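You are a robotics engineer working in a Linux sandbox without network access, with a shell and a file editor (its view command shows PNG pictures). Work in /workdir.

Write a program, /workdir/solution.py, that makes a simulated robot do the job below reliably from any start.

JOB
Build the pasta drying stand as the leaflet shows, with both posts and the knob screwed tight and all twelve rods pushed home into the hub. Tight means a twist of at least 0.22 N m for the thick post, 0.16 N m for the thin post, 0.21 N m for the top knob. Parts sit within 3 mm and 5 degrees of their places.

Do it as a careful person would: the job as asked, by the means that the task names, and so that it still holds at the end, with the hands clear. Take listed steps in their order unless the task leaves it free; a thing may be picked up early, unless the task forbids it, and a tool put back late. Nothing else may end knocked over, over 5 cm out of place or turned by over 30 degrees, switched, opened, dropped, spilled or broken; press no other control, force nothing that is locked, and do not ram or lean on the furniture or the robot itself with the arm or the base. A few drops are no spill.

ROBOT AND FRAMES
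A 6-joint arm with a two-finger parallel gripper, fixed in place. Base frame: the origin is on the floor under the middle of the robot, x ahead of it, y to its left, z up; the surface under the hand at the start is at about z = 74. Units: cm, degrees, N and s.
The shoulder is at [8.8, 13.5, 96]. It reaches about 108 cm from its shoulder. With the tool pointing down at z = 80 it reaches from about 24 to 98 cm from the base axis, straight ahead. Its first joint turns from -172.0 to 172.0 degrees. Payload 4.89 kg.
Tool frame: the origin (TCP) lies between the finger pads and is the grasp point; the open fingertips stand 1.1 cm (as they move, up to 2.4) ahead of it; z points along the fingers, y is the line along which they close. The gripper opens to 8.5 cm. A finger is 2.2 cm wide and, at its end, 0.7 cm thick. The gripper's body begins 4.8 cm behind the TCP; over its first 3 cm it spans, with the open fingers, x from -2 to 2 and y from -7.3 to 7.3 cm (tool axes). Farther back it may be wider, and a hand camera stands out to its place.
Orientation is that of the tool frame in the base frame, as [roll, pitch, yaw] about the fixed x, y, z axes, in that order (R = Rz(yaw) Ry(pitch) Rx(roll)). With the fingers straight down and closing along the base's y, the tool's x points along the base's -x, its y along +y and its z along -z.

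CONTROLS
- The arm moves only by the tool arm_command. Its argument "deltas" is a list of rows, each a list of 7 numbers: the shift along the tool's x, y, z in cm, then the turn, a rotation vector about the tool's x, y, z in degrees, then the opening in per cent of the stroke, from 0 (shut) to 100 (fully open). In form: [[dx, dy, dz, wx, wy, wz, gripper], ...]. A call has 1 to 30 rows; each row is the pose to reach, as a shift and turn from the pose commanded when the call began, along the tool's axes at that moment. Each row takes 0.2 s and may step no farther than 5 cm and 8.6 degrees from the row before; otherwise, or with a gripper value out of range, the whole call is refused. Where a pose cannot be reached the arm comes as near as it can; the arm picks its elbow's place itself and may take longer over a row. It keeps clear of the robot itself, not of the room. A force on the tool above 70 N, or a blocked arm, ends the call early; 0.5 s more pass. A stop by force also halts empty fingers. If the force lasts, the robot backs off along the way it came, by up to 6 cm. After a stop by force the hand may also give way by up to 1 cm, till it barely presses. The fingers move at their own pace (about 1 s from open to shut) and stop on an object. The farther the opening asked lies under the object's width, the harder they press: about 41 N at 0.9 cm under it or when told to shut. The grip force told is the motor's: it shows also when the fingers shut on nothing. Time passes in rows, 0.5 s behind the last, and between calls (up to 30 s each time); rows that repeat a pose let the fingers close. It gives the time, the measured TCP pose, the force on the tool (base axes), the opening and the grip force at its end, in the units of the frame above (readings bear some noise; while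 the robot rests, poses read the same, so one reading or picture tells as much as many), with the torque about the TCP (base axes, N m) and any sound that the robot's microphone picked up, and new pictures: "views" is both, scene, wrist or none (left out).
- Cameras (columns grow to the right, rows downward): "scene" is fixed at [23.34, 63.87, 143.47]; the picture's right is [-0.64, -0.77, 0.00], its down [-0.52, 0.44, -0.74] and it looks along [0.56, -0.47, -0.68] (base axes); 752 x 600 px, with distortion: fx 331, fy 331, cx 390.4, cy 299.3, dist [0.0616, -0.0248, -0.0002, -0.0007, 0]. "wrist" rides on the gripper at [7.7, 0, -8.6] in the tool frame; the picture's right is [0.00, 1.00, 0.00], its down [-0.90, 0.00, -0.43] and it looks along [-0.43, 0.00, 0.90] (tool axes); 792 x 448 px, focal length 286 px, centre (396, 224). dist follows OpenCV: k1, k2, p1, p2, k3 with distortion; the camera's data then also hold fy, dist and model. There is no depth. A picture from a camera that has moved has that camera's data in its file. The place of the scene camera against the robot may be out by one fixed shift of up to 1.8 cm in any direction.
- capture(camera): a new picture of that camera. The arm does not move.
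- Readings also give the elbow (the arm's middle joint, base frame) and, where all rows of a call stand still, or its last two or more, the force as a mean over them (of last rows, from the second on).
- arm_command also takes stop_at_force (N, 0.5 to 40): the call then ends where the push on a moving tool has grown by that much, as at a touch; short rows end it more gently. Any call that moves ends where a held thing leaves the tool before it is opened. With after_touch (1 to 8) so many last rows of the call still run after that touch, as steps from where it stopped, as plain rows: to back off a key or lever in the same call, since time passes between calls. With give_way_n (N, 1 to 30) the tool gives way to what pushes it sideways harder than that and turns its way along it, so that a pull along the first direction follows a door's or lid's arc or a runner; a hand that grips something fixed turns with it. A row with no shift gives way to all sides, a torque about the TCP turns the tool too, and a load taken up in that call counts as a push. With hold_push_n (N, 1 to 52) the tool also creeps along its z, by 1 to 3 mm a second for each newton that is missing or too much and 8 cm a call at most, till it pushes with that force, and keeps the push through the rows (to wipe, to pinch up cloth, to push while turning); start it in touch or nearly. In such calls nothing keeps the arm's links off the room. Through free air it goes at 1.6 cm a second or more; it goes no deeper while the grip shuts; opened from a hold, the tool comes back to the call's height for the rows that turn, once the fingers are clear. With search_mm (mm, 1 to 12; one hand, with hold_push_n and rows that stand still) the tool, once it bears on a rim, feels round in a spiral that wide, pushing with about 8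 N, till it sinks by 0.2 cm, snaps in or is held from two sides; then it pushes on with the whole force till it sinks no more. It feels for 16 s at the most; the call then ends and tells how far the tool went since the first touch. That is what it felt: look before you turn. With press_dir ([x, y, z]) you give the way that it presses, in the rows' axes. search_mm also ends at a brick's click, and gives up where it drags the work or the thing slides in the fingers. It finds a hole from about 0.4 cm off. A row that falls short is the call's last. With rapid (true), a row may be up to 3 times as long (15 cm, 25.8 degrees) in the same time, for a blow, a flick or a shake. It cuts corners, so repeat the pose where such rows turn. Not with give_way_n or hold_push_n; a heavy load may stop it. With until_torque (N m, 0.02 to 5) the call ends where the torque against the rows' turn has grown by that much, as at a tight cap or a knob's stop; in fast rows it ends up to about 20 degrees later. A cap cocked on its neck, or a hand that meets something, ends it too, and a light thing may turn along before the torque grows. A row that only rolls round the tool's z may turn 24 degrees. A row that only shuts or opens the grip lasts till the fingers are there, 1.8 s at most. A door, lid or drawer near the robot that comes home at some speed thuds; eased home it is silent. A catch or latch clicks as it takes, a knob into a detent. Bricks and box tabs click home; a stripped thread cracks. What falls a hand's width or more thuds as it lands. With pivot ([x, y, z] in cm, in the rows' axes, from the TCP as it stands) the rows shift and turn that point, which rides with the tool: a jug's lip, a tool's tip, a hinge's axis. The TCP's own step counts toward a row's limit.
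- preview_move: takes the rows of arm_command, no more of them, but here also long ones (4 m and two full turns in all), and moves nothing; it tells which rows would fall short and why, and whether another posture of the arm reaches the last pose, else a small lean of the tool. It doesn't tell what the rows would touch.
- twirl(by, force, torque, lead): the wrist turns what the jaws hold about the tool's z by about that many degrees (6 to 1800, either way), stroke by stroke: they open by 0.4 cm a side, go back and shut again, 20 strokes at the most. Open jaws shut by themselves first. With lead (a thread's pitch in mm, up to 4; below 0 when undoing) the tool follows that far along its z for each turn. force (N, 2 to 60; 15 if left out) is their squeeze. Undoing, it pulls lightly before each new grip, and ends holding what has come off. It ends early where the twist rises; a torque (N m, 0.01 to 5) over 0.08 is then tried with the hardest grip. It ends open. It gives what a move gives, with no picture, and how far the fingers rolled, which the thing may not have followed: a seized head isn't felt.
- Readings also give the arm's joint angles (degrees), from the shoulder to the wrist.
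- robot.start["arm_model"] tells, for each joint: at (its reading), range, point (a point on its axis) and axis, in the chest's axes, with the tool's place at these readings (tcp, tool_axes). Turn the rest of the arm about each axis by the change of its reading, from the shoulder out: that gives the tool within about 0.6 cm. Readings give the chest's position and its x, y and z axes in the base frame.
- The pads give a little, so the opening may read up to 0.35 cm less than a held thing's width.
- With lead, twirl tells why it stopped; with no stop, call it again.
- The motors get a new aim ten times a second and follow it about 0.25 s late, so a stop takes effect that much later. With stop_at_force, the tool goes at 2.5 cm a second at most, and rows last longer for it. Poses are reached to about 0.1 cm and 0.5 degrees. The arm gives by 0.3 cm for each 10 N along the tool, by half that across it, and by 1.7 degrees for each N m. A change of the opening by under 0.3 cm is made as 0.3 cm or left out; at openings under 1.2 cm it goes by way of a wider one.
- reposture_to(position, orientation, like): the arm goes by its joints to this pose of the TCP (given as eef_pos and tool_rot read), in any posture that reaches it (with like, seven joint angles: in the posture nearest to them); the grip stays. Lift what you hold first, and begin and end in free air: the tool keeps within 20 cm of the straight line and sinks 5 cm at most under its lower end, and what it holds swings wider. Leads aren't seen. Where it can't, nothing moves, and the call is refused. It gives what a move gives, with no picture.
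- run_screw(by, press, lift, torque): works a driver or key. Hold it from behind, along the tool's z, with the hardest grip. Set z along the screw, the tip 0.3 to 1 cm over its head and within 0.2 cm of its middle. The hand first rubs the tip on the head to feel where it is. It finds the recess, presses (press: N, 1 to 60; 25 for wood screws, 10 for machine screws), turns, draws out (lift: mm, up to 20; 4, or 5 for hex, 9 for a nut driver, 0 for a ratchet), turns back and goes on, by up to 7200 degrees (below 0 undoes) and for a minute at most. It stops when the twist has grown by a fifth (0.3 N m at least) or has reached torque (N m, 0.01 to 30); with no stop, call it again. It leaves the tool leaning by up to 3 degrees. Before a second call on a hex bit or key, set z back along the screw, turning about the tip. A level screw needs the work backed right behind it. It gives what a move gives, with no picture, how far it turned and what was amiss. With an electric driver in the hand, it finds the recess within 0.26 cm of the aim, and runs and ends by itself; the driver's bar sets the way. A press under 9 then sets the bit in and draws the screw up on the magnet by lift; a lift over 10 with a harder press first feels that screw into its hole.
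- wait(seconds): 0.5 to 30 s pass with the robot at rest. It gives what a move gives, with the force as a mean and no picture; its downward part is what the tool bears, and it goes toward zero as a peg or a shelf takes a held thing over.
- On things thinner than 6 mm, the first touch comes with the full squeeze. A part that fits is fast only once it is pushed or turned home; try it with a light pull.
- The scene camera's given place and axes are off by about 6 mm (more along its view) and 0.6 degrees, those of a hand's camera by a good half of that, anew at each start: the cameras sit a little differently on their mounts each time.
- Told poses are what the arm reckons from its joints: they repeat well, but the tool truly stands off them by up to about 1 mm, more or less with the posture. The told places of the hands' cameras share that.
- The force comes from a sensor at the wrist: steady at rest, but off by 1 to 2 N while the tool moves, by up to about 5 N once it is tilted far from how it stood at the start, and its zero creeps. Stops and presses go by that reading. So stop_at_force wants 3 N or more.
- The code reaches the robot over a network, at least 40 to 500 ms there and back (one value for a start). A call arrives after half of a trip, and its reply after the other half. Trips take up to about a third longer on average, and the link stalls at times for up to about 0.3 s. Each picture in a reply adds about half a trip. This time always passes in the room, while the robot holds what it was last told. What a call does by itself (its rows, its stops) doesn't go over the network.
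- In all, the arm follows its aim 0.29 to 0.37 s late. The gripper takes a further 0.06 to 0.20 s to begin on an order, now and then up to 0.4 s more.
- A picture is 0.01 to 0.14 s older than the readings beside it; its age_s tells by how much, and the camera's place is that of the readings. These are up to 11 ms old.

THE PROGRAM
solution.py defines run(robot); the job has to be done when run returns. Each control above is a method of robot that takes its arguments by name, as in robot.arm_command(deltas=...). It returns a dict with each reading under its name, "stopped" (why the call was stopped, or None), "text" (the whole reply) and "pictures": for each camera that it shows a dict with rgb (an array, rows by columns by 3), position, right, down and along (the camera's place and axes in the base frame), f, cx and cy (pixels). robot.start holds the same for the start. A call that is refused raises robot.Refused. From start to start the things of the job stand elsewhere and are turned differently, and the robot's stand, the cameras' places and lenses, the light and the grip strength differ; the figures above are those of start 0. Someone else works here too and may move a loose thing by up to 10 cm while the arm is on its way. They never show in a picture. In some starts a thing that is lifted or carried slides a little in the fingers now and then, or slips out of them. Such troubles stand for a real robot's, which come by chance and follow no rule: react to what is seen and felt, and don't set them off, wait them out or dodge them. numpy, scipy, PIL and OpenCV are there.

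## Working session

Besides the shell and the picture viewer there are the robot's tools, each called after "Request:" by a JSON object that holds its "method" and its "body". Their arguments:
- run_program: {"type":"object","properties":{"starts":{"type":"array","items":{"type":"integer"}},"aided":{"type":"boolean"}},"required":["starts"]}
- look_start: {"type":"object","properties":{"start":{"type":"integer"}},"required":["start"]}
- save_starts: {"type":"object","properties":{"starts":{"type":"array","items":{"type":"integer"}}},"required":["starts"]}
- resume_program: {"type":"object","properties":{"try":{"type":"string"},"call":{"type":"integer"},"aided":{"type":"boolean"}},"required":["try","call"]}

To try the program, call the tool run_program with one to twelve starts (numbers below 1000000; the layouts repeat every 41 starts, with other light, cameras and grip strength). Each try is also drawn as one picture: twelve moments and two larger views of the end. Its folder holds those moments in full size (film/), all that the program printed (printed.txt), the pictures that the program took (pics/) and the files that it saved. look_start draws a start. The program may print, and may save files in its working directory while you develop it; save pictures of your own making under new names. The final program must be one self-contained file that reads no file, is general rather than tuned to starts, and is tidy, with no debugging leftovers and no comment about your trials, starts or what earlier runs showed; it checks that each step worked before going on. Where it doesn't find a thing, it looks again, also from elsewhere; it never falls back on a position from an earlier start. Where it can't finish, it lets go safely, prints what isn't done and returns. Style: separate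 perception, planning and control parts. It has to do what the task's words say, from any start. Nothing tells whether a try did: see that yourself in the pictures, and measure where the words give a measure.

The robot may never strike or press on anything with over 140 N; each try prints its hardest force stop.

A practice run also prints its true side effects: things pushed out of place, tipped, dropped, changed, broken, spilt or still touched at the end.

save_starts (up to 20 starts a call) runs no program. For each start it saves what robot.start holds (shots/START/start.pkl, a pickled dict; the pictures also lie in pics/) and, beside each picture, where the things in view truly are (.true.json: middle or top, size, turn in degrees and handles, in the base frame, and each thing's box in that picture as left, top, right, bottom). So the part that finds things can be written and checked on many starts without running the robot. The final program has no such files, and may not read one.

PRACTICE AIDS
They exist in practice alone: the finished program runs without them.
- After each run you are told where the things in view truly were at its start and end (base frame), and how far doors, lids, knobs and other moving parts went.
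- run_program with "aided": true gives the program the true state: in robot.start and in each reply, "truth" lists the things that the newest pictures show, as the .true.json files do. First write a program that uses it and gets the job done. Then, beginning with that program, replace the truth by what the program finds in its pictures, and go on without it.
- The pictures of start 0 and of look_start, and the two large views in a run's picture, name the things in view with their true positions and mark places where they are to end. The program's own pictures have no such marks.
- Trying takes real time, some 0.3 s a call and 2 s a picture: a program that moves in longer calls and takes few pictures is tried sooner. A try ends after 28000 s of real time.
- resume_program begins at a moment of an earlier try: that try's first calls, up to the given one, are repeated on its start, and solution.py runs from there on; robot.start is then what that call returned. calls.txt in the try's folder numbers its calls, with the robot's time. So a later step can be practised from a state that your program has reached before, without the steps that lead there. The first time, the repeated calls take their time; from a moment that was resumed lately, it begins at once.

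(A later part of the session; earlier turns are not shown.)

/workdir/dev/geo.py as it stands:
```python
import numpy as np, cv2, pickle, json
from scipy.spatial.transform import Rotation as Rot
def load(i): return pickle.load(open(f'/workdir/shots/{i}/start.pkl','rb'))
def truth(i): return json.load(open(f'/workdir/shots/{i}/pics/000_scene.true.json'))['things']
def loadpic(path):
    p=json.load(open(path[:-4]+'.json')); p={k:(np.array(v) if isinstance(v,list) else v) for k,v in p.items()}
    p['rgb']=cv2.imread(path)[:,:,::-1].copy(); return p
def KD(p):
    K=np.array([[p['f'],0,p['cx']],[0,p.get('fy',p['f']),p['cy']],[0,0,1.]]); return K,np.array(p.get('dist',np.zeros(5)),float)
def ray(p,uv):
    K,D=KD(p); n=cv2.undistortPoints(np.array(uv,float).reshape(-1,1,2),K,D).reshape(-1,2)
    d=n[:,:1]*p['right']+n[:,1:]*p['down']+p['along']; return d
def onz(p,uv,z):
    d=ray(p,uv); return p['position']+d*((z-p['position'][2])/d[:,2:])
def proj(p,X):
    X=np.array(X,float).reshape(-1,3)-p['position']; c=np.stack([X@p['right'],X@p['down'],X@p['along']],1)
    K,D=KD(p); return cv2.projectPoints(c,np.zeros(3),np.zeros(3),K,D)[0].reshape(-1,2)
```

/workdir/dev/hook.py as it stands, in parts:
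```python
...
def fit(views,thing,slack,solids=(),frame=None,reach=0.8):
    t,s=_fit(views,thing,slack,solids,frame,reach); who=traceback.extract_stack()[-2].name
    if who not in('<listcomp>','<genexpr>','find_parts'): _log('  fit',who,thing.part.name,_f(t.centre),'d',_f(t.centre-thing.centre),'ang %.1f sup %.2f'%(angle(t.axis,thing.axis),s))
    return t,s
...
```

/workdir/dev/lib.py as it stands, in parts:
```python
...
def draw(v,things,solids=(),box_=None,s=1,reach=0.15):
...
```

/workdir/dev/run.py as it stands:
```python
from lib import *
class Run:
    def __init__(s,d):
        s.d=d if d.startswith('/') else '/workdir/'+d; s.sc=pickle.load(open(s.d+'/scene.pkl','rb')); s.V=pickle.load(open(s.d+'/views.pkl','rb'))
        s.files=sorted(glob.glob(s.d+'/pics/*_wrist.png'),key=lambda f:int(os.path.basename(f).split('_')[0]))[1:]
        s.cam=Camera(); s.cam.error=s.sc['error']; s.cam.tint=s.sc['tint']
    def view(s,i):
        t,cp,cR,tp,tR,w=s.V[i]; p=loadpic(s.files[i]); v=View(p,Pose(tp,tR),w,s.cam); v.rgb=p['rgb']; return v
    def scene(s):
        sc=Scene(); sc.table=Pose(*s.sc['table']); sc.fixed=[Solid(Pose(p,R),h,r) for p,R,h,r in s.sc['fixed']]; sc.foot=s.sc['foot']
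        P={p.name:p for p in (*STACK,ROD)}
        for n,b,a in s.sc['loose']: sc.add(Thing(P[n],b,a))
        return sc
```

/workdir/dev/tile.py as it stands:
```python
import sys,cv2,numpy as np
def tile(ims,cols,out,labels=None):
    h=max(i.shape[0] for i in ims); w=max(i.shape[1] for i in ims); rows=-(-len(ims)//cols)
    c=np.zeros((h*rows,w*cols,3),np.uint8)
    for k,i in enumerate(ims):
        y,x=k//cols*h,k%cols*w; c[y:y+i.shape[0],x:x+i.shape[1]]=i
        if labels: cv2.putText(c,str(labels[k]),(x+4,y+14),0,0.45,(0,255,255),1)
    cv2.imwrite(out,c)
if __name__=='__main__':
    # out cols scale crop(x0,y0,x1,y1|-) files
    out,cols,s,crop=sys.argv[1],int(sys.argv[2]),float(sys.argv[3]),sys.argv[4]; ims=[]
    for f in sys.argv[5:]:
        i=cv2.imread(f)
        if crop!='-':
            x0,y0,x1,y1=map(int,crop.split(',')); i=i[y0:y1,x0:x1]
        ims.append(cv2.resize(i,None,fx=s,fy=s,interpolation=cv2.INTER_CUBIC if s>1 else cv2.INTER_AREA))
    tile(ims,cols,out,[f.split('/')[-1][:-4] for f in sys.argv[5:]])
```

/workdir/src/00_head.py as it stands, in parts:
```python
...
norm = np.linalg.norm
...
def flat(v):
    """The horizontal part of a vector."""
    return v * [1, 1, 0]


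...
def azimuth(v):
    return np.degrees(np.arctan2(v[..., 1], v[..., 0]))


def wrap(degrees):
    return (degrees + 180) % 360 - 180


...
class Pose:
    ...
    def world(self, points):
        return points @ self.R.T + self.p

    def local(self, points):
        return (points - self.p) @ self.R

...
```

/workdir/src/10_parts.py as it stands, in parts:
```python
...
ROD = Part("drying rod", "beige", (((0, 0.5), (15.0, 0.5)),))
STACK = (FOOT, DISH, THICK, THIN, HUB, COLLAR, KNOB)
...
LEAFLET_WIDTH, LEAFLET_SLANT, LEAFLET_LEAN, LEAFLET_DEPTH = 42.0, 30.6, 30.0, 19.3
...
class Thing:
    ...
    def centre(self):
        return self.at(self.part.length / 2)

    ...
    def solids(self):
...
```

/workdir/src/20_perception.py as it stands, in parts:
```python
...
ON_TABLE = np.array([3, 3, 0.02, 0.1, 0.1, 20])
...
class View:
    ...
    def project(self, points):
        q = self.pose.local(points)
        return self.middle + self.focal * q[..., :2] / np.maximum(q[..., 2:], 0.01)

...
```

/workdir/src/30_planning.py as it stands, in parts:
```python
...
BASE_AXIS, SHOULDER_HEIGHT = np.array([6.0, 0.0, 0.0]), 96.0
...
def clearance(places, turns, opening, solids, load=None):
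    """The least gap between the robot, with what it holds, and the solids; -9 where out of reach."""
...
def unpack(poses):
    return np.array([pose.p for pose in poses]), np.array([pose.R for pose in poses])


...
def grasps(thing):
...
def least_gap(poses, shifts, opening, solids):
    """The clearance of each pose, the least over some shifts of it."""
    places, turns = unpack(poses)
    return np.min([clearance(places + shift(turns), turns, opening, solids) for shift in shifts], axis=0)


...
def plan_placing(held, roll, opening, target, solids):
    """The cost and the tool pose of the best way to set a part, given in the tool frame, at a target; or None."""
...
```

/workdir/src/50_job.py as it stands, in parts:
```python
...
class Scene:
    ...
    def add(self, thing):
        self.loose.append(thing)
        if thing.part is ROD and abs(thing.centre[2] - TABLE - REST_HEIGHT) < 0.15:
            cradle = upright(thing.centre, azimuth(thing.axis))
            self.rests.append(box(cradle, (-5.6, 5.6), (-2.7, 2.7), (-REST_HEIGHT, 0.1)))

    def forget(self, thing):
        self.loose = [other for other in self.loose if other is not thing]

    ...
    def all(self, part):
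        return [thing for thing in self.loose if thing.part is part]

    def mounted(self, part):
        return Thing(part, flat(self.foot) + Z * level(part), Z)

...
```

```bash
cd /workdir && ls runs | tail -8; sed -n '/>> screw top knob/,$p' runs/030_start16/log.txt | cut -c1-170 | head -40; grep -B22 ">> screw top knob" runs/030_start16/log.txt | cut -c1-200
```

```text
031_start33
031_start34
031_start4
032_start35
032_start36
032_start37
032_start38
032_start39
>> screw top knob
 c174 t454 go/travel 24 [68.17,-33.98,106.51] e [-0.05,0.05,0.01] q7 -160 F [-0.3,0.5,0.2] Tz -0.04 w 4.64 0.0  
 c175 t457 screw/feel 11 [68.21,-34.01,101.54] e [-0.01,0.02,0.04] q7 -160 F [0.1,0.5,0.5] Tz 0.0 w 4.6 0.2  
 c176 t458 screw/grip 2 [68.21,-34.,101.55] e [-0.01,0.03,0.05] q7 -160 F [0.,0.1,0.7] Tz 0.0 w 2.92 0.0  
 c177 t462 screw/spin 15 [68.19,-34.02,101.41] e [-0.03,0.01,0.02] q7 160 F [-0.5,0.7,0.2] Tz -0.04 w 2.92 0.1  
 c178 t463 screw/grip 2 [68.19,-34.02,101.41] e [-0.03,0.01,0.02] q7 160 F [0.,0.6,0.2] Tz -0.03 w 4.2 0.0  
 c179 t467 screw/roll_to 15 [68.21,-34.01,101.43] e [-0.01,0.02,0.04] q7 -160 F [0.,0.6,0.2] Tz -0.03 w 4.24 0.1  
 c180 t468 screw/grip 2 [68.21,-34.01,101.44] e [-0.01,0.02,0.05] q7 -160 F [-0.2,0.,0.6] Tz -0.03 w 2.92 0.0  
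 c181 t472 screw/spin 15 [68.19,-34.02,101.32] e [-0.03,0.01,0.04] q7 160 F [0.5,0.4,0.2] Tz -0.02 w 2.92 0.1  
 c182 t474 screw/grip 2 [68.2,-34.02,101.32] e [-0.02,0.01,0.04] q7 160 F [0.,0.5,0.4] Tz -0.01 w 4.24 0.0  
 c183 t477 screw/roll_to 15 [68.19,-34.01,101.27] e [-0.03,0.02,-0.01] q7 -160 F [0.2,0.6,-0.3] Tz -0.03 w 4.24 0.1  
 c184 t479 screw/grip 2 [68.19,-34.02,101.28] e [-0.03,0.01,0.] q7 -160 F [-0.1,0.7,0.3] Tz -0.02 w 2.92 0.1  
 c185 t483 screw/spin 15 [68.2,-34.,101.16] e [-0.02,0.03,-0.01] q7 160 F [0.6,0.6,0.1] Tz -0.01 w 2.92 0.0  
 c186 t484 screw/grip 2 [68.2,-33.99,101.16] e [-0.02,0.04,-0.01] q7 160 F [0.3,0.6,0.4] Tz -0.01 w 4.24 0.1  
 c187 t488 screw/roll_to 15 [68.23,-34.05,101.17] e [0.01,-0.02,0.] q7 -160 F [-0.2,0.,0.4] Tz -0.02 w 4.24 0.0  
 c188 t489 screw/grip 2 [68.23,-34.04,101.18] e [0.01,-0.01,0.01] q7 -160 F [0.,0.6,0.4] Tz -0.01 w 2.92 0.0  
 c189 t493 screw/spin 15 [68.23,-34.01,101.06] e [0.01,0.02,0.] q7 160 F [0.,0.4,0.2] Tz 0.01 w 2.92 0.0  
 c190 t494 screw/grip 2 [68.23,-34.01,101.06] e [0.01,0.02,0.] q7 160 F [0.,0.5,0.3] Tz 0.01 w 4.24 0.0  
 c191 t498 screw/roll_to 15 [68.16,-34.06,101.08] e [-0.06,-0.03,0.02] q7 -160 F [0.,0.1,0.] Tz -0.04 w 4.24 0.0  
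 c192 t500 screw/grip 2 [68.16,-34.04,101.08] e [-0.06,-0.01,0.02] q7 -160 F [0.4,0.5,-0.1] Tz -0.04 w 2.92 0.0  
 c193 t503 screw/spin 15 [68.16,-34.05,100.98] e [-0.06,-0.02,0.04] q7 160 F [0.3,0.5,0.] Tz -0.03 w 2.92 0.0  
 c194 t505 screw/grip 2 [68.16,-34.05,100.99] e [-0.06,-0.02,0.05] q7 160 F [0.,0.6,-0.1] Tz -0.02 w 4.24 0.0  
 c195 t508 screw/roll_to 15 [68.15,-34.02,100.98] e [-0.07,0.01,0.04] q7 -160 F [0.3,0.4,0.5] Tz -0.01 w 4.24 0.0  
 c196 t510 screw/grip 2 [68.15,-34.02,100.98] e [-0.07,0.01,0.04] q7 -160 F [0.3,0.4,0.3] Tz -0.02 w 2.92 0.1  
 c197 t514 screw/spin 15 [68.18,-34.02,100.87] e [-0.04,0.01,0.04] q7 160 F [0.2,0.1,0.4] Tz -0.02 w 2.92 0.0  
 c198 t515 screw/grip 2 [68.18,-34.02,100.87] e [-0.04,0.01,0.04] q7 160 F [0.3,0.6,0.4] Tz -0.01 w 4.24 0.1  
 c199 t519 screw/roll_to 15 [68.19,-34.02,100.89] e [-0.03,0.01,-0.01] q7 -160 F [0.,0.6,-0.1] Tz -0.03 w 4.24 0.1  
 c200 t520 screw/grip 2 [68.2,-34.01,100.88] e [-0.02,0.02,-0.02] q7 -160 F [0.2,0.1,-0.1] Tz -0.03 w 2.92 0.1  
 c201 t524 screw/spin 15 [68.24,-34.06,100.84] e [0.02,-0.03,0.05] q7 160 F [0.,0.2,0.2] Tz -0.03 w 2.92 0.1  
 c202 t525 screw/grip 2 [68.24,-34.06,100.85] e [0.02,-0.03,0.06] q7 160 F [0.2,0.5,0.2] Tz -0.02 w 4.24 0.1  
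 c203 t529 screw/roll_to 15 [68.23,-34.07,100.93] e [0.01,-0.04,0.03] q7 -160 F [0.2,0.2,0.1] Tz -0.02 w 4.24 0.0  
 c204 t530 screw/grip 2 [68.23,-34.07,100.92] e [0.01,-0.04,0.02] q7 -160 F [0.3,0.,0.4] Tz -0.03 w 2.92 0.1  
 c205 t534 screw/spin 15 [68.19,-34.06,100.83] e [-0.03,-0.03,0.04] q7 160 F [0.2,0.1,0.1] Tz 0.0 w 2.92 0.0  
 c206 t535 screw/grip 2 [68.19,-34.06,100.82] e [-0.03,-0.03,0.03] q7 160 F [0.1,0.2,0.2] Tz -0.01 w 4.24 0.1  
 c207 t539 screw/roll_to 15 [68.21,-34.03,100.93] e [-0.01,0.,0.03] q7 -160 F [0.1,-0.1,0.1] Tz -0.02 w 4.24 0.1  
 c208 t541 screw/grip 2 [68.2,-34.03,100.93] e [-0.02,0.,0.03] q7 -159 F [-0.4,0.1,-0.3] Tz -0.02 w 2.92 0.0  
 c209 t544 screw/spin 15 [68.23,-34.01,100.84] e [0.01,0.02,0.05] q7 160 F [-0.1,0.9,0.1] Tz -0.03 w 2.92 0.1  
 c210 t546 screw/grip 2 [68.23,-34.01,100.84] e [0.01,0.02,0.05] q7 160 F [-0.1,0.3,0.] Tz -0.02 w 4.24 0.1  
 c211 t550 screw/roll_to 15 [68.2,-33.99,100.93] e [-0.02,0.04,0.03] q7 -160 F [0.5,0.5,0.3] Tz -0.03 w 4.24 0.0  
 c212 t551 screw/grip 2 [68.2,-33.98,100.94] e [-0.02,0.05,0.04] q7 -160 F [0.3,0.6,0.3] Tz -0.03 w 2.96 0.0  
 c163 t430 pick/travel 3 [81.19,-10.31,79.66] e [-0.03,-0.05,-0.03] q7 12 F [0.3,0.2,0.3] Tz -0.05 w 3.28 31.7  
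 c164 t435 go/travel 18 [68.14,-33.96,104.68] e [-0.05,0.08,0.04] q7 10 F [0.3,0.7,0.4] Tz -0.02 w 3.28 31.6  
 look 50
>> check_load 
  fit fit_held top knob [68.07,-33.88,103.4] d [0.25,-0.32,-0.37] ang 12.0 sup 1.00
  fit fit_held top knob [68.07,-33.87,103.41] d [0.72,-0.89,-0.87] ang 11.8 sup 1.00
  load [-0.07,0.02,3.55] [-0.2,0.,-0.98] slid 0.87
 c165 t436 go/travel 3 [67.64,-33.39,105.01] e [-0.07,0.06,0.05] q7 11 F [0.6,0.2,-1.] Tz -0.03 w 3.28 32.2  
 look 51
>> check_load 
  fit fit_held top knob [67.76,-33.48,103.71] d [0.31,-0.35,-0.31] ang 10.5 sup 0.99
  fit fit_held top knob [67.38,-33.05,104.07] d [0.52,-0.62,-0.43] ang 8.5 sup 0.88
  load [-0.11,0.04,3.58] [-0.18,0.,-0.98] slid 0.84
  fit stand_in_place flour dish [68.18,-34.02,77.4] d [-0.04,0.01,0.] ang 0.0 sup 0.99
 c166 t438 put_on/travel 2 [67.72,-33.46,104.48] e [0.,0.04,-0.02] q7 11 F [0.,-0.1,-0.4] Tz 0.0 w 3.28 32.0  
 c167 t440 put_on/feel 6 [67.67,-33.5,103.32] e [-0.05,-0.,0.02] q7 11 F [0.6,-0.4,-0.3] Tz -0.02 w 3.28 32.0  
 c168 t441 put_on/feel 8 [67.74,-33.52,103.3] e [0.,0.,0.] q7 11 F [1.1,-0.3,-0.4] Tz -0.01 w 3.28 31.8 stopped in row 4: the force on the tool changed  
 c169 t442 put_on/feel 7 [67.78,-33.54,103.27] e [0.,0.,0.] q7 11 F [1.7,-0.2,-0.4] Tz -0.01 w 3.28 32.0 stopped in row 4: the force on the tool changed  
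 c170 t444 put_on/feel 7 [67.77,-33.5,103.28] e [0.,0.,0.] q7 11 F [0.8,0.,0.7] Tz -0.02 w 3.28 32.0 stopped in row 3: the force on the tool changed  
 c171 t445 put_on/feel 7 [67.77,-33.49,103.25] e [0.,0.,0.] q7 11 F [1.4,0.2,-0.3] Tz -0.02 w 3.28 31.9 stopped in row 4: the force on the tool changed  
 c172 t447 release/grip 2 [67.66,-33.46,103.25] e [-0.11,0.03,0.] q7 11 F [0.3,0.,-0.5] Tz -0.05 w 4.92 0.1  ['heard: thud']
 c173 t448 release/travel 3 [67.24,-32.98,107.17] e [-0.06,-0.05,-0.01] q7 11 F [-0.1,0.6,-0.9] Tz -0.03 w 4.92 0.1  
>> screw top knob
```

```bash
cd /workdir && cat dev/lib.py | head -60; grep -B48 ">> screw top knob" runs/030_start16/log.txt | head -28 | cut -c1-200
```

```text
import glob,json,pickle,sys,time,os
sys.path.insert(0,'/workdir/dev')
for _f in sorted(glob.glob('/workdir/src/[0-9]*.py')): exec(compile(open(_f).read(),_f,'exec'))
from geo import loadpic
from tile import tile
np.set_printoptions(precision=2,suppress=True,linewidth=160)
_a=unit(np.array([-0.4323,0,0.9018])); CAMT=Pose(np.array([7.7,0,-8.6]),np.stack([Y,np.cross(_a,Y),_a],1))
def mkview(f,cam,w=8.5):
    p=loadpic(f); told=Pose(p['position'],np.column_stack([p[k] for k in('right','down','along')]))
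    v=View(p,told@CAMT.inverse(),w,cam); v.rgb=p['rgb']; return v
def draw(v,things,solids=(),box_=None,s=1,reach=0.15):
    im=cv2.resize(v.rgb[...,::-1],None,fx=s,fy=s,interpolation=cv2.INTER_CUBIC)
    for t in things:
        e=find_edges(v,t,reach,solids); near=(abs(e.offsets)<np.maximum(1.2,0.09*norm(e.slopes,axis=1)))&(e.weights>0.25)
        for u,k in zip(v.project(e.points),near):
            x,y=((u+.5)*s).astype(int); im[y:y+1+(s>1),x:x+1+(s>1)]=(0,255,0) if k else (255,0,255)
    if box_ is not None:
        x0,y0,x1,y1=[int(c*s) for c in box_]; im=im[max(y0,0):y1,max(x0,0):x1]
    return im
def crop(v,t,half=100,s=2,things=None,solids=()):
    c=np.clip(v.project(t.centre),half,v.size-half); return draw(v,things or [t],solids,(*(c-half),*(c+half)),s)
 c153 t409 put_on/feel 14 [68.19,-34.05,100.2] e [0.,0.,0.] q7 30 F [0.,-0.1,1.] Tz -0.02 w 2.8 32.3 stopped in row 12: the force on the tool changed 
 c154 t410 release/grip 2 [68.19,-34.05,100.21] e [0.,0.,0.01] q7 30 F [0.2,0.4,0.4] Tz -0.02 w 4.48 0.2  
 c155 t411 release/travel 3 [68.19,-34.04,104.17] e [-0.01,0.01,-0.03] q7 30 F [0.3,0.1,0.2] Tz -0.07 w 4.48 0.0  
>> inspect brass collar
 c156 t414 go/travel 8 [65.64,-32.58,108.39] e [-0.02,0.05,-0.03] q7 -12 F [1.4,0.6,-0.9] Tz -0.07 w 4.48 0.1  
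 c157 t416 go/grip 2 [65.64,-32.59,108.39] e [-0.01,0.02,-0.02] q7 -12 F [1.3,0.7,-1.2] Tz -0.08 w 8.48 0.1  
 look 45
 c158 t418 go/travel 7 [65.31,-34.62,108.44] e [-0.05,-0.02,0.02] q7 -58 F [2.,1.5,0.4] Tz -0.07 w 8.48 0.1  
 look 46
  fit fit_mounted brass collar [68.26,-34.05,98.16] d [0.04,-0.01,-0.04] ang 0.0 sup 0.67
  fit fit_mounted brass collar [68.24,-34.04,98.2] d [0.01,-0.01,-0.8] ang 0.0 sup 0.66
  fit fit_mounted brass collar [68.16,-34.04,99.1] d [-0.06,-0.01,-0.7] ang 0.0 sup 0.50
  seat brass collar [0.04,-0.01,-0.04] sup 0.67
>> put_on top knob
>> pick top knob
 c159 t421 go/travel 12 [81.16,-10.16,86.16] e [-0.03,0.07,-0.03] q7 12 F [0.,0.6,0.8] Tz 0.01 w 4.96 0.1  
 look 47
  fit resight top knob [81.22,-10.26,75.71] d [0.03,-0.03,0.] ang 0.0 sup 1.00
 c160 t423 pick/travel 2 [81.24,-10.29,84.14] e [0.02,-0.03,-0.05] q7 12 F [0.5,0.2,0.4] Tz -0.01 w 4.96 0.1  
 c161 t427 pick/feel 17 [81.17,-10.3,77.15] e [-0.05,-0.04,-0.04] q7 12 F [0.2,0.3,0.4] Tz -0.01 w 4.96 0.1  
 look 48
  fit pick top knob [81.2,-10.26,75.72] d [-0.02,-0.,0.01] ang 0.0 sup 1.00
 c162 t429 pick/grip 2 [81.17,-10.29,77.17] e [-0.05,-0.03,-0.02] q7 12 F [0.4,0.1,1.] Tz -0.01 w 3.28 31.6  
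 look 49
  fit fit_held top knob [80.74,-10.02,76.27] d [-0.48,0.24,0.56] ang 11.2 sup 0.90
  fit pick top knob [81.2,-10.27,75.73] d [0.,-0.01,0.01] ang 0.0 sup 0.92
 c163 t430 pick/travel 3 [81.19,-10.31,79.66] e [-0.03,-0.05,-0.03] q7 12 F [0.3,0.2,0.3] Tz -0.05 w 3.28 31.7  
 c164 t435 go/travel 18 [68.14,-33.96,104.68] e [-0.05,0.08,0.04] q7 10 F [0.3,0.7,0.4] Tz -0.02 w 3.28 31.6  
```

```bash
cd /workdir/dev && timeout 570 python3 dry.py runs/031_start{3,4,23,24,25,26,27,29} > /tmp/dry1.txt 2>&1 & cd /workdir/dev && timeout 570 python3 dry.py runs/031_start{30,31,33,34} runs/032_start{35,36,37,38,39} > /tmp/dry2.txt 2>&1; wait; cat /tmp/dry1.txt /tmp/dry2.txt
```

```text
1_start3 14s 1019 {'detour0+': 56, 'detour0-': 1, 'detour8+': 1} ['h10 b-45']
1_start4 25s 1063 {'detour0+': 54, 'detour0-': 3, 'detour8+': 3} ['h10 b45']
_start23 19s 1088 {'detour0+': 56, 'detour0-': 1, 'detour8+': 1} []
_start24 14s 986 {'detour0+': 56, 'detour0-': 1, 'detour8+': 1} []
_start25 1s 50 {'detour0+': 4} ['FAILED at thick post: no grasp thick post']
_start26 21s 1067 {'detour0+': 56, 'detour0-': 1, 'detour8+': 1} ['h11 b-22']
_start27 13s 988 {'detour0+': 56, 'detour0-': 1, 'detour8+': 1} ['h10 b-22']
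_start29 14s 971 {'detour0+': 56, 'detour0-': 1, 'detour8+': 1} ['h10 b23']
_start30 0s 55 {'detour0+': 4} ['FAILED at thick post: no grasp thick post']
_start31 22s 1061 {'detour0+': 55, 'detour0-': 2, 'detour8+': 2} ['h11 b-45']
_start33 1s 47 {'detour0+': 4} ['FAILED at thick post: no grasp thick post']
_start34 18s 1054 {'detour0+': 56, 'detour0-': 1, 'detour8+': 1} ['h11 b23']
_start35 13s 1013 {'detour0+': 56, 'detour0-': 1, 'detour8+': 1} ['h11 b-22']
_start36 16s 1072 {'detour0+': 56, 'detour0-': 1, 'detour8+': 1} []
_start37 2s 274 {'detour0+': 17, 'detour0-': 1, 'detour8+': 1} ['FAILED at brass collar: no grasp brass collar']
_start38 1s 46 {'detour0+': 4} ['FAILED at thick post: no grasp thick post']
_start39 3s 270 {'detour0+': 16, 'detour0-': 2, 'detour8+': 2} ['FAILED at brass collar: no grasp brass collar']
```

```bash
cd /workdir/dev && cat > why.py <<'EOF'
import sys; from run import *
for d,name in [a.split(':') for a in sys.argv[1:]]:
    r=Run(glob.glob('/workdir/runs/03[012]_start'+d)[0]); sc=r.scene(); part=[p for p in STACK if name in p.name][0]
    for p in STACK[1:STACK.index(part)]: sc.forget(sc.all(p)[0]); sc.built.append(p); sc.tight.add(p)
    t=sc.all(part)[0]; lf=sc.fixed[-1].pose; lo=lf.local(t.centre)
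    print(d,name,t.centre,'R %.1f'%norm(flat(t.centre-BASE_AXIS)),'axis vs radial %.0f'%wrap(azimuth(t.axis)-azimuth(t.centre-BASE_AXIS)),'leaflet-local x %.1f y %.1f'%(lo[0]+sc.fixed[-1].half[0]+LEAFLET_SLANT*.5-.5,lo[1]),'back vs radial %.0f'%wrap(azimuth(lf.R[:,0])-azimuth(t.centre-BASE_AXIS)), 'foot R %.0f'%norm(flat(sc.foot-BASE_AXIS)))
    G=grasps(t); P=[g.pose for g in G]; sol=sc.solids(t)
    g0=clearance(*unpack(P),G[0].opening,sol); g9=least_gap(P,[lambda R,by=by:-by*R[...,2] for by in (0,4,9)],G[0].opening,sol); gn=clearance(*unpack(P),G[0].opening,[])
    if len(G)<20:
        print('  free',gn.round(1),'\n  at',g0.round(1),'\n  all',g9.round(1))
        print('  place',[None if (x:=plan_placing(g.held,0,g.opening,sc.mounted(part),sol)) is None else round(x[0],1) for g in G])
    else:
        for i in np.argsort(-g9)[:4]: print('   ',i//7*15,(0,10,-10,20,-20,30,40)[i%7],gn[i].round(1),g0[i].round(2),g9[i].round(2), plan_placing(G[i].held,0,G[i].opening,sc.mounted(part),sol) is not None)
        print('   reach',(gn>0).sum())
EOF
python3 why.py 11:thick 13:thick 19:thick 22:thick 25:thick 30:thick 33:thick 38:thick 17:knob 37:collar 39:collar
```

```text
11 thick [ 77.32 -44.68  75.8 ] R 84.2 axis vs radial -91 leaflet-local x -5.6 y 12.7 back vs radial -6 foot R 64
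  free [ 9.  9.  9.  9.  9. -1. -1.  9.  9.  9.] 
  at [-0.9 -0.8 -0.5 -0.2  0.  -1.  -1.  -0.5 -0.2  0. ] 
  all [-0.9 -0.8 -0.5 -0.2  0.  -1.  -1.  -0.5 -0.2  0. ]
  place [np.float64(4.0), np.float64(4.5), np.float64(5.2), np.float64(6.0), np.float64(6.9), np.float64(4.0), np.float64(4.5), np.float64(5.2), np.float64(6.1), np.float64(7.0)]
13 thick [ 63.08 -53.29  75.79] R 78.1 axis vs radial -39 leaflet-local x -13.4 y -5.6 back vs radial 1 foot R 55
  free [-9. -9. -9.  9.  9. -9. -9. -9.  9.  9.] 
  at [-9.  -9.  -9.  -1.6  0.2 -9.  -9.  -9.  -1.9 -2.5] 
  all [-9.  -9.  -9.  -9.   0.  -9.  -9.  -9.  -9.  -2.5]
  place [np.float64(4.0), np.float64(4.5), np.float64(5.2), np.float64(6.0), np.float64(6.9), np.float64(4.0), np.float64(4.5), np.float64(5.2), np.float64(6.0), np.float64(6.8)]
19 thick [ 73.55 -41.53  75.78] R 79.3 axis vs radial 6 leaflet-local x -10.3 y 2.6 back vs radial -14 foot R 57
  free [-9. -9. -9. -9.  9. -9. -9. -9. -9.  9.] 
  at [-9.  -9.  -9.  -9.   4.4 -9.  -9.  -9.  -9.  -1.7] 
  all [-9. -9. -9. -9. -9. -9. -9. -9. -9. -9.]
  place [np.float64(4.0), np.float64(4.5), np.float64(5.2), np.float64(6.0), np.float64(6.9), np.float64(4.0), np.float64(4.5), np.float64(5.2), np.float64(6.0), np.float64(6.8)]
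22 thick [ 68.99 -50.27  75.79] R 80.6 axis vs radial -27 leaflet-local x -11.0 y -23.5 back vs radial -7 foot R 72
  free [-9. -9. -9. -9.  9. -9. -9. -9. -9.  9.] 
  at [-9.  -9.  -9.  -9.   2.7 -9.  -9.  -9.  -9.   3.6] 
  all [-9. -9. -9. -9. -9. -9. -9. -9. -9. -9.]
  place [np.float64(4.0), np.float64(4.5), np.float64(5.2), np.float64(6.0), np.float64(6.9), np.float64(4.2), np.float64(4.8), np.float64(5.5), np.float64(6.3), np.float64(7.0)]
25 thick [ 82.35 -32.56  75.8 ] R 83.0 axis vs radial 34 leaflet-local x -8.5 y 1.3 back vs radial -21 foot R 60
  free [-9. -9. -9. -9. -9. -9. -9. -9. -9. -9.] 
  at [-9. -9. -9. -9. -9. -9. -9. -9. -9. -9.] 
  all [-9. -9. -9. -9. -9. -9. -9. -9. -9. -9.]
  place [np.float64(4.1), np.float64(4.6), np.float64(5.3), np.float64(6.0), np.float64(6.9), np.float64(4.0), np.float64(4.5), np.float64(5.2), np.float64(6.0), np.float64(6.9)]
30 thick [ 88.33 -23.22  75.78] R 85.5 axis vs radial -61 leaflet-local x -16.5 y 11.0 back vs radial -28 foot R 66
  free [-9. -9. -9. -9.  9. -9. -9. -9. -9.  9.] 
  at [-9.  -9.  -9.  -9.   4.6 -9.  -9.  -9.  -9.   4.6] 
  all [-9. -9. -9. -9. -9. -9. -9. -9. -9. -9.]
  place [np.float64(4.0), np.float64(4.5), np.float64(5.2), np.float64(6.0), np.float64(6.9), np.float64(4.0), np.float64(4.5), np.float64(5.3), np.float64(6.1), np.float64(6.9)]
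33 thick [ 53.02 -42.67  75.8 ] R 63.5 axis vs radial 80 leaflet-local x -27.2 y -10.1 back vs radial 6 foot R 71
  free [ 9.  9.  9.  9.  9. -1. -1.  9.  9.  9.] 
  at [-0.7 -1.  -1.2 -1.2 -1.3 -1.  -1.  -2.4 -1.2 -1.3] 
  all [-0.7 -1.  -1.2 -1.2 -1.3 -3.4 -1.9 -2.4 -1.2 -1.3]
  place [np.float64(4.0), np.float64(4.5), np.float64(5.2), np.float64(6.0), np.float64(6.9), np.float64(4.2), np.float64(4.7), np.float64(5.5), np.float64(6.3), np.float64(7.0)]
38 thick [ 64.43 -67.28  75.79] R 89.1 axis vs radial 68 leaflet-local x 4.5 y -44.3 back vs radial 7 foot R 62
  free [-9. -9. -9. -9. -9. -9. -9. -9. -9. -9.] 
  at [-9. -9. -9. -9. -9. -9. -9. -9. -9. -9.] 
  all [-9. -9. -9. -9. -9. -9. -9. -9. -9. -9.]
  place [np.float64(4.0), np.float64(4.5), np.float64(5.2), np.float64(6.0), np.float64(6.9), np.float64(4.0), np.float64(4.5), np.float64(5.2), np.float64(6.0), np.float64(6.9)]
17 knob [103.51 -19.12  75.71] R 99.4 axis vs radial -52 leaflet-local x 4.1 y 29.5 back vs radial -37 foot R 62
    210 40 9.0 -1.43 -1.43 True
    300 30 9.0 -2.27 -2.27 True
    300 40 9.0 -2.55 -2.55 True
    285 30 9.0 -2.76 -2.76 True
   reach 22
37 collar [103.27 -28.42  74.5 ] R 101.3 axis vs radial -2 leaflet-local x 7.1 y 27.4 back vs radial -22 foot R 69
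    225 30 9.0 -0.97 -0.97 True
    240 30 9.0 -1.51 -1.89 True
    255 30 9.0 -2.02 -2.02 True
    270 30 9.0 -1.7 -2.03 True
   reach 12
39 collar [ 79.13 -49.78  74.5 ] R 88.5 axis vs radial 6 leaflet-local x -7.7 y -7.2 back vs radial -8 foot R 74
    150 -20 9.0 -0.5 -0.5 True
    330 20 9.0 -0.5 -0.5 True
    345 10 9.0 -1.12 -1.12 True
    165 -10 9.0 -1.12 -1.12 True
   reach 116
```

```bash
cd /workdir/dev && cat > t1.py <<'EOF'
from run import *
r=Run('runs/030_start16')
ims=[]
for i in (48,49,50,51):
    v=r.view(i); c=v.project(v.tool.world(Z*1.5)); x,y=int(c[0]),int(c[1])
    ims.append(cv2.resize(v.rgb[max(y-90,0):y+60,x-80:x+80,::-1],None,fx=3,fy=3,interpolation=cv2.INTER_CUBIC))
cv2.imwrite('/tmp/a.png',np.vstack([np.hstack(ims[:2]),np.hstack(ims[2:])]))
EOF
python3 t1.py
```

```text
(no output)
```

View /tmp/a.png

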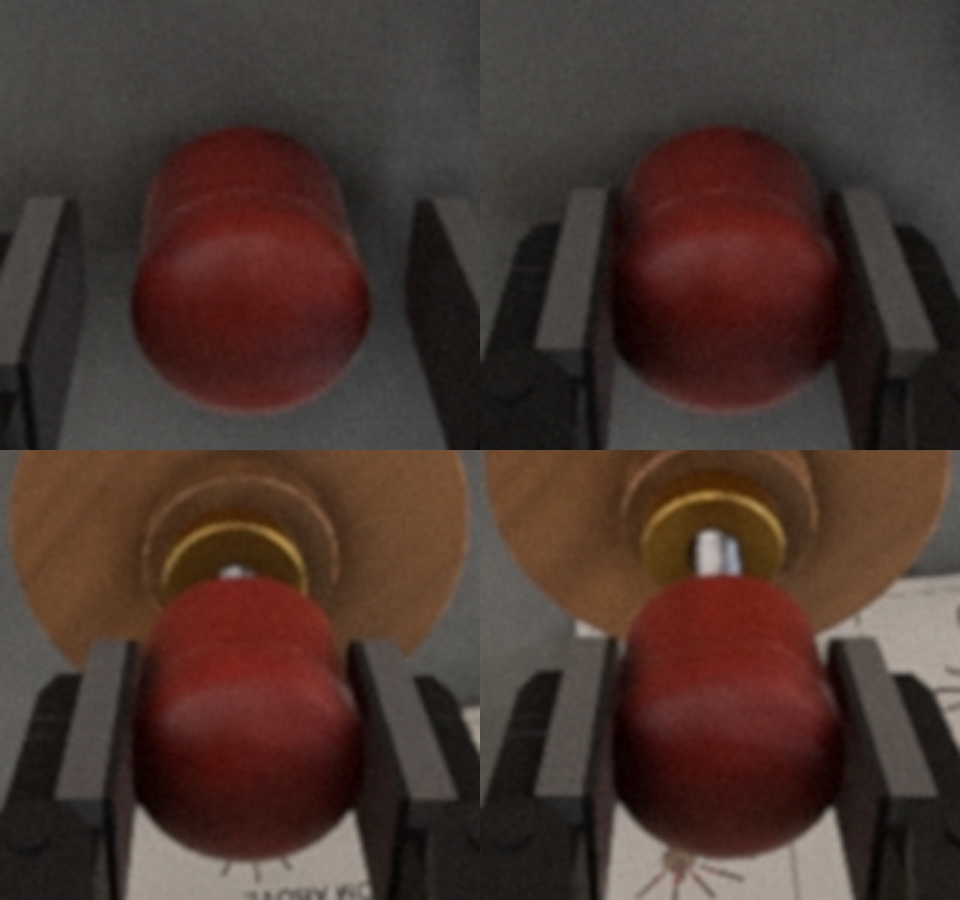

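```bash
cd /workdir && awk '/>> pick drying/{n++} n==4' runs/030_start15/log.txt | cut -c1-175 | head -75
```

```text
>> pick drying rod
 c248 t774 go/travel 30 [35.29,-26.22,95.32] e [0.04,0.02,-0.05] q7 -29 F [0.3,-0.1,-0.1] Tz 0.02 w 2.24 0.0  
 c249 t776 go/travel 6 [33.23,-27.55,86.46] e [-0.,-0.,-0.04] q7 -20 F [0.,-0.3,0.5] Tz 0.03 w 2.24 0.0  
 look 61
  fit resight drying rod [32.53,-26.78,76.1] d [0.13,-0.09,-0.] ang 0.2 sup 0.87
 c250 t778 pick/travel 2 [33.39,-27.64,84.45] e [0.02,0.01,-0.05] q7 -20 F [0.,-0.3,0.2] Tz 0.04 w 2.24 0.1  
 c251 t782 pick/feel 16 [33.39,-27.64,77.52] e [0.02,0.01,0.02] q7 -20 F [-0.3,0.,0.4] Tz 0.01 w 2.24 0.0  
 look 62
  fit pick drying rod [32.46,-26.72,76.1] d [-0.07,0.07,0.] ang 0.0 sup 0.80
 c252 t784 pick/grip 2 [33.4,-27.65,77.53] e [0.03,-0.,0.03] q7 -20 F [-0.3,0.,0.5] Tz 0.01 w 0.96 44.5  
 look 63
  fit fit_held drying rod [32.62,-26.79,76.19] d [0.09,-0.,0.09] ang 0.2 sup 0.74
  fit pick drying rod [32.52,-26.69,76.11] d [0.07,0.03,0.] ang 0.0 sup 0.72
 c253 t786 pick/travel 3 [33.41,-27.69,79.97] e [0.04,-0.04,-0.03] q7 -20 F [-0.1,-0.5,-0.1] Tz 0.01 w 0.96 45.3  
>> insert_rod
 c254 t794 go/travel 30 [68.25,-14.48,108.67] e [0.01,0.03,-0.05] q7 154 F [-0.2,-0.4,-0.6] Tz 0.02 w 0.96 44.9  
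 c255 t796 go/travel 6 [65.14,-7.15,96.71] e [0.04,-0.,-0.01] q7 154 F [-0.3,-0.5,0.4] Tz 0.04 w 0.96 44.8  
 look 64
>> check_load 
  fit fit_held drying rod [66.38,-7.01,95.38] d [0.09,0.05,0.02] ang 0.9 sup 0.70
  load [-6.2,0.03,1.43] [1.,0.,-0.] slid 0.00
  fit stand_in_place flour dish [52.96,-8.46,77.4] d [0.11,0.06,0.] ang 0.0 sup 0.93
  hole 0.10
  fit fit_held drying rod [66.51,-7.,95.36] d [0.08,0.06,0.08] ang 1.0 sup 0.70
 c256 t798 insert_rod/travel 2 [64.15,-7.17,96.68] e [-0.05,0.,-0.04] q7 154 F [0.3,-0.1,-0.1] Tz 0.03 w 0.96 45.1  
 c257 t805 ease/feel 27 [62.88,-7.35,96.68] e [0.04,-0.03,-0.03] q7 153 F [0.3,-0.2,0.] Tz 0.02 w 0.96 44.5  
 c258 t811 ease/feel 27 [61.32,-7.59,96.69] e [0.03,-0.07,0.01] q7 152 F [0.,0.,-0.2] Tz 0.04 w 0.96 44.4  
 c259 t813 push_home/bear 3 [61.32,-7.58,96.68] e [0.05,0.02,-0.01] q7 152 F [0.1,-0.1,-0.1] Tz 0.03 w 0.96 44.5  
 c260 t814 push_home/bear 3 [61.23,-7.6,96.7] e [0.01,0.,0.01] q7 152 F [0.3,-0.3,-0.1] Tz 0.03 w 0.96 45.0  
 c261 t816 push_home/bear 3 [61.23,-7.6,96.69] e [0.06,0.01,0.] q7 152 F [0.3,-0.3,0.] Tz 0.03 w 0.96 44.2  
 c262 t817 push_home/bear 3 [61.13,-7.64,96.7] e [0.01,-0.03,0.01] q7 152 F [0.4,-0.2,-0.2] Tz 0.03 w 0.96 45.0  
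 c263 t819 push_home/bear 3 [61.14,-7.64,96.7] e [0.07,-0.02,0.01] q7 152 F [0.6,0.,-0.2] Tz 0.02 w 0.96 44.5  
 c264 t820 push_home/bear 3 [61.05,-7.63,96.69] e [0.03,-0.01,0.] q7 152 F [0.2,-0.3,-0.3] Tz 0.02 w 0.96 44.8  
 c265 t822 push_home/bear 3 [61.05,-7.63,96.69] e [0.08,-0.,0.] q7 152 F [0.2,-0.1,-0.1] Tz 0.02 w 0.96 44.4  
 c266 t823 push_home/bear 3 [60.93,-7.58,96.7] e [0.01,0.05,0.01] q7 152 F [0.8,-1.1,-0.2] Tz 0.07 w 0.96 44.7  
 c267 t826 ease/feel 7 [61.2,-7.54,96.73] e [-0.09,0.05,0.04] q7 152 F [-0.6,-0.6,1.] Tz 0.05 w 0.96 45.1  
 c268 t827 push_home/bear 3 [61.2,-7.54,96.73] e [0.05,0.01,0.] q7 152 F [-0.4,-0.6,0.9] Tz 0.05 w 0.96 45.1  
 c269 t829 push_home/bear 3 [61.12,-7.56,96.74] e [0.02,-0.01,0.01] q7 152 F [-0.1,-0.2,0.2] Tz 0.02 w 0.96 44.7  
 c270 t830 push_home/bear 3 [61.12,-7.56,96.74] e [0.07,-0.,0.01] q7 152 F [-0.3,-0.3,0.] Tz 0.02 w 0.96 45.2  
 c271 t832 push_home/bear 3 [61.,-7.6,96.7] e [-0.,-0.04,-0.03] q7 152 F [1.1,0.4,2.5] Tz 0.0 w 0.96 44.1  
 c272 t833 push_home/bear 3 [60.99,-7.6,96.7] e [0.04,-0.03,-0.03] q7 152 F [0.7,0.,2.7] Tz 0.0 w 0.96 45.2  
 c273 t835 push_home/bear 3 [60.9,-7.61,96.73] e [-0.,-0.04,-0.] q7 152 F [0.1,-0.1,0.6] Tz 0.01 w 0.96 44.3  
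 c274 t836 push_home/bear 3 [60.9,-7.61,96.73] e [0.05,-0.03,-0.] q7 152 F [0.,-0.2,0.5] Tz 0.02 w 0.96 44.4  
 c275 t838 push_home/bear 3 [60.82,-7.59,96.72] e [0.02,-0.01,-0.01] q7 152 F [0.3,-1.,2.1] Tz 0.04 w 0.96 44.6  
 c276 t841 ease/feel 8 [61.07,-7.54,96.68] e [-0.21,-0.01,-0.05] q7 152 F [-1.6,-1.,2.9] Tz 0.04 w 0.96 45.3  
 c277 t842 push_home/bear 3 [61.08,-7.54,96.68] e [0.06,0.01,0.] q7 152 F [-1.3,-1.,2.7] Tz 0.04 w 0.96 44.7  
 c278 t844 push_home/bear 3 [61.03,-7.55,96.7] e [0.06,0.,0.02] q7 152 F [1.1,-0.3,2.5] Tz 0.02 w 0.96 44.9  
 c279 t845 push_home/bear 3 [60.96,-7.59,96.7] e [0.04,-0.03,0.02] q7 152 F [1.,0.,2.8] Tz 0.01 w 0.96 44.8  
 c280 t847 push_home/bear 3 [60.96,-7.59,96.69] e [0.09,-0.03,0.01] q7 152 F [0.7,-0.3,2.8] Tz 0.01 w 0.96 45.1  
 c281 t848 push_home/bear 3 [60.88,-7.59,96.71] e [0.06,-0.02,0.03] q7 152 F [0.7,-0.3,2.8] Tz 0.0 w 0.96 45.2  
 c282 t850 push_home/bear 3 [60.85,-7.58,96.69] e [0.08,-0.01,0.01] q7 152 F [0.9,0.,2.8] Tz 0.01 w 0.96 44.7  
 c283 t851 push_home/bear 3 [60.84,-7.58,96.69] e [0.12,-0.,0.01] q7 152 F [0.9,-0.2,2.7] Tz 0.01 w 0.96 44.4  
 c284 t853 push_home/bear 3 [60.81,-7.61,96.7] e [0.14,-0.03,0.02] q7 152 F [0.7,-0.1,2.7] Tz 0.0 w 0.96 44.3  
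  push az 6 bank 0 front 1 False [-0.79,-0.07,-0.02]
 c285 t859 ease/feel 25 [64.41,-7.15,96.1] e [0.04,0.03,-0.58] q7 153 F [-0.3,-0.5,-0.4] Tz 0.03 w 0.96 44.9  
 c286 t860 insert_rod/travel 2 [64.14,-7.24,96.86] e [-0.06,-0.07,-0.01] q7 154 F [0.,-0.1,-0.3] Tz 0.02 w 0.96 44.6  
 c287 t867 ease/feel 27 [62.84,-7.43,96.88] e [-0.02,-0.09,0.01] q7 153 F [-0.1,-0.3,-0.5] Tz 0.03 w 0.96 45.0  
 c288 t873 ease/feel 26 [62.59,-7.37,96.79] e [0.,0.,0.] q7 152 F [0.,-0.3,-0.9] Tz 0.05 w 0.96 44.1 stopped in row 26: the force on the tool changed 
 c289 t878 ease/feel 22 [61.63,-7.53,96.78] e [0.34,-0.02,-0.01] q7 152 F [0.,-0.6,-0.3] Tz 0.02 w 0.96 45.1  
 c290 t880 push_home/bear 3 [61.52,-7.52,96.79] e [-0.06,0.02,0.01] q7 152 F [0.8,-1.3,-0.2] Tz 0.05 w 0.96 44.9  
 c291 t881 push_home/bear 3 [61.52,-7.52,96.79] e [-0.01,0.02,0.01] q7 152 F [0.7,-1.1,-0.2] Tz 0.04 w 0.96 44.6  
 c292 t883 push_home/bear 3 [61.43,-7.53,96.81] e [-0.05,0.02,0.03] q7 152 F [0.5,-0.5,-0.4] Tz 0.02 w 0.96 44.6  
 c293 t884 push_home/bear 3 [61.44,-7.53,96.81] e [0.01,0.02,0.03] q7 152 F [0.6,-0.8,-0.4] Tz 0.02 w 0.96 45.1  
 c294 t886 push_home/bear 3 [61.35,-7.57,96.79] e [-0.03,-0.01,0.01] q7 152 F [0.4,-0.4,0.] Tz 0.02 w 0.96 45.0  
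 c295 t887 push_home/bear 3 [61.35,-7.57,96.79] e [0.02,-0.01,0.01] q7 152 F [0.4,-0.4,-0.2] Tz 0.01 w 0.96 45.2  
 c296 t889 push_home/bear 3 [61.24,-7.56,96.8] e [-0.04,0.01,0.02] q7 152 F [0.6,-0.4,0.2] Tz 0.03 w 0.96 44.3  
 c297 t890 push_home/bear 3 [61.24,-7.56,96.79] e [0.01,0.01,0.01] q7 152 F [0.5,-0.5,0.2] Tz 0.03 w 0.96 44.1  
 c298 t891 ease/feel 1 [61.24,-7.56,96.79] e [-0.05,0.01,0.01] q7 152 F [0.5,-0.4,0.3] Tz 0.03 w 0.96 44.6  
 c299 t893 push_home/bear 3 [61.24,-7.56,96.79] e [0.05,0.01,0.] q7 152 F [0.4,-0.4,0.2] Tz 0.03 w 0.96 44.5  
 c300 t894 push_home/bear 3 [61.15,-7.56,96.78] e [0.01,0.01,-0.01] q7 152 F [0.3,-0.9,0.1] Tz 0.08 w 0.96 44.8  
 c301 t896 push_home/bear 3 [61.16,-7.55,96.78] e [0.07,0.03,-0.01] q7 152 F [0.3,-0.6,0.] Tz 0.08 w 0.96 45.1  
 c302 t898 push_home/bear 3 [61.05,-7.61,96.78] e [0.01,-0.03,-0.01] q7 152 F [0.,-0.7,0.4] Tz 0.05 w 0.96 44.7  
 c303 t899 push_home/bear 3 [61.05,-7.61,96.78] e [0.06,-0.02,-0.01] q7 152 F [0.,-0.6,0.5] Tz 0.05 w 0.96 44.9  
 c304 t901 push_home/bear 3 [60.93,-7.61,96.79] e [-0.01,-0.02,-0.] q7 152 F [0.2,-0.6,0.] Tz 0.04 w 0.96 44.6  
 c305 t902 push_home/bear 3 [60.93,-7.61,96.79] e [0.04,-0.01,-0.] q7 152 F [0.,-0.4,-0.1] Tz 0.04 w 0.96 44.8  
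```

```bash
cd /workdir/dev && cat > t1.py <<'EOF'
from run import *
r=Run('runs/030_start15'); sc=r.scene()
for t in sc.all(ROD): print(t.centre,azimuth(t.axis).round(0))
t=min(sc.all(ROD),key=lambda t:norm(t.centre[:2]-[32,-26]))
ims=[]
for i in (61,62,63):
    v=r.view(i); f,s=fit([v],t,ON_TABLE); print(f.centre,s); ims.append(draw(v,[f],(),(246,0,546,448),2))
cv2.imwrite('/tmp/a.png',np.hstack(ims))
EOF
python3 t1.py
```

```text
[65.54  7.22 76.1 ] 140.0
[67.61  9.68 76.1 ] 140.0
[75.84 19.53 76.11] 140.0
[71.73 14.6  76.1 ] 140.0
[73.81 17.04 76.11] 140.0
[69.66 12.15 76.1 ] 140.0
[ 32.39 -26.69  76.1 ] 134.0
[ 32.53 -26.78  76.1 ] 0.8666666666666667
[ 32.37 -26.63  76.1 ] 0.8066666666666666
[ 32.49 -26.65  76.1 ] 0.7318840579710145
```

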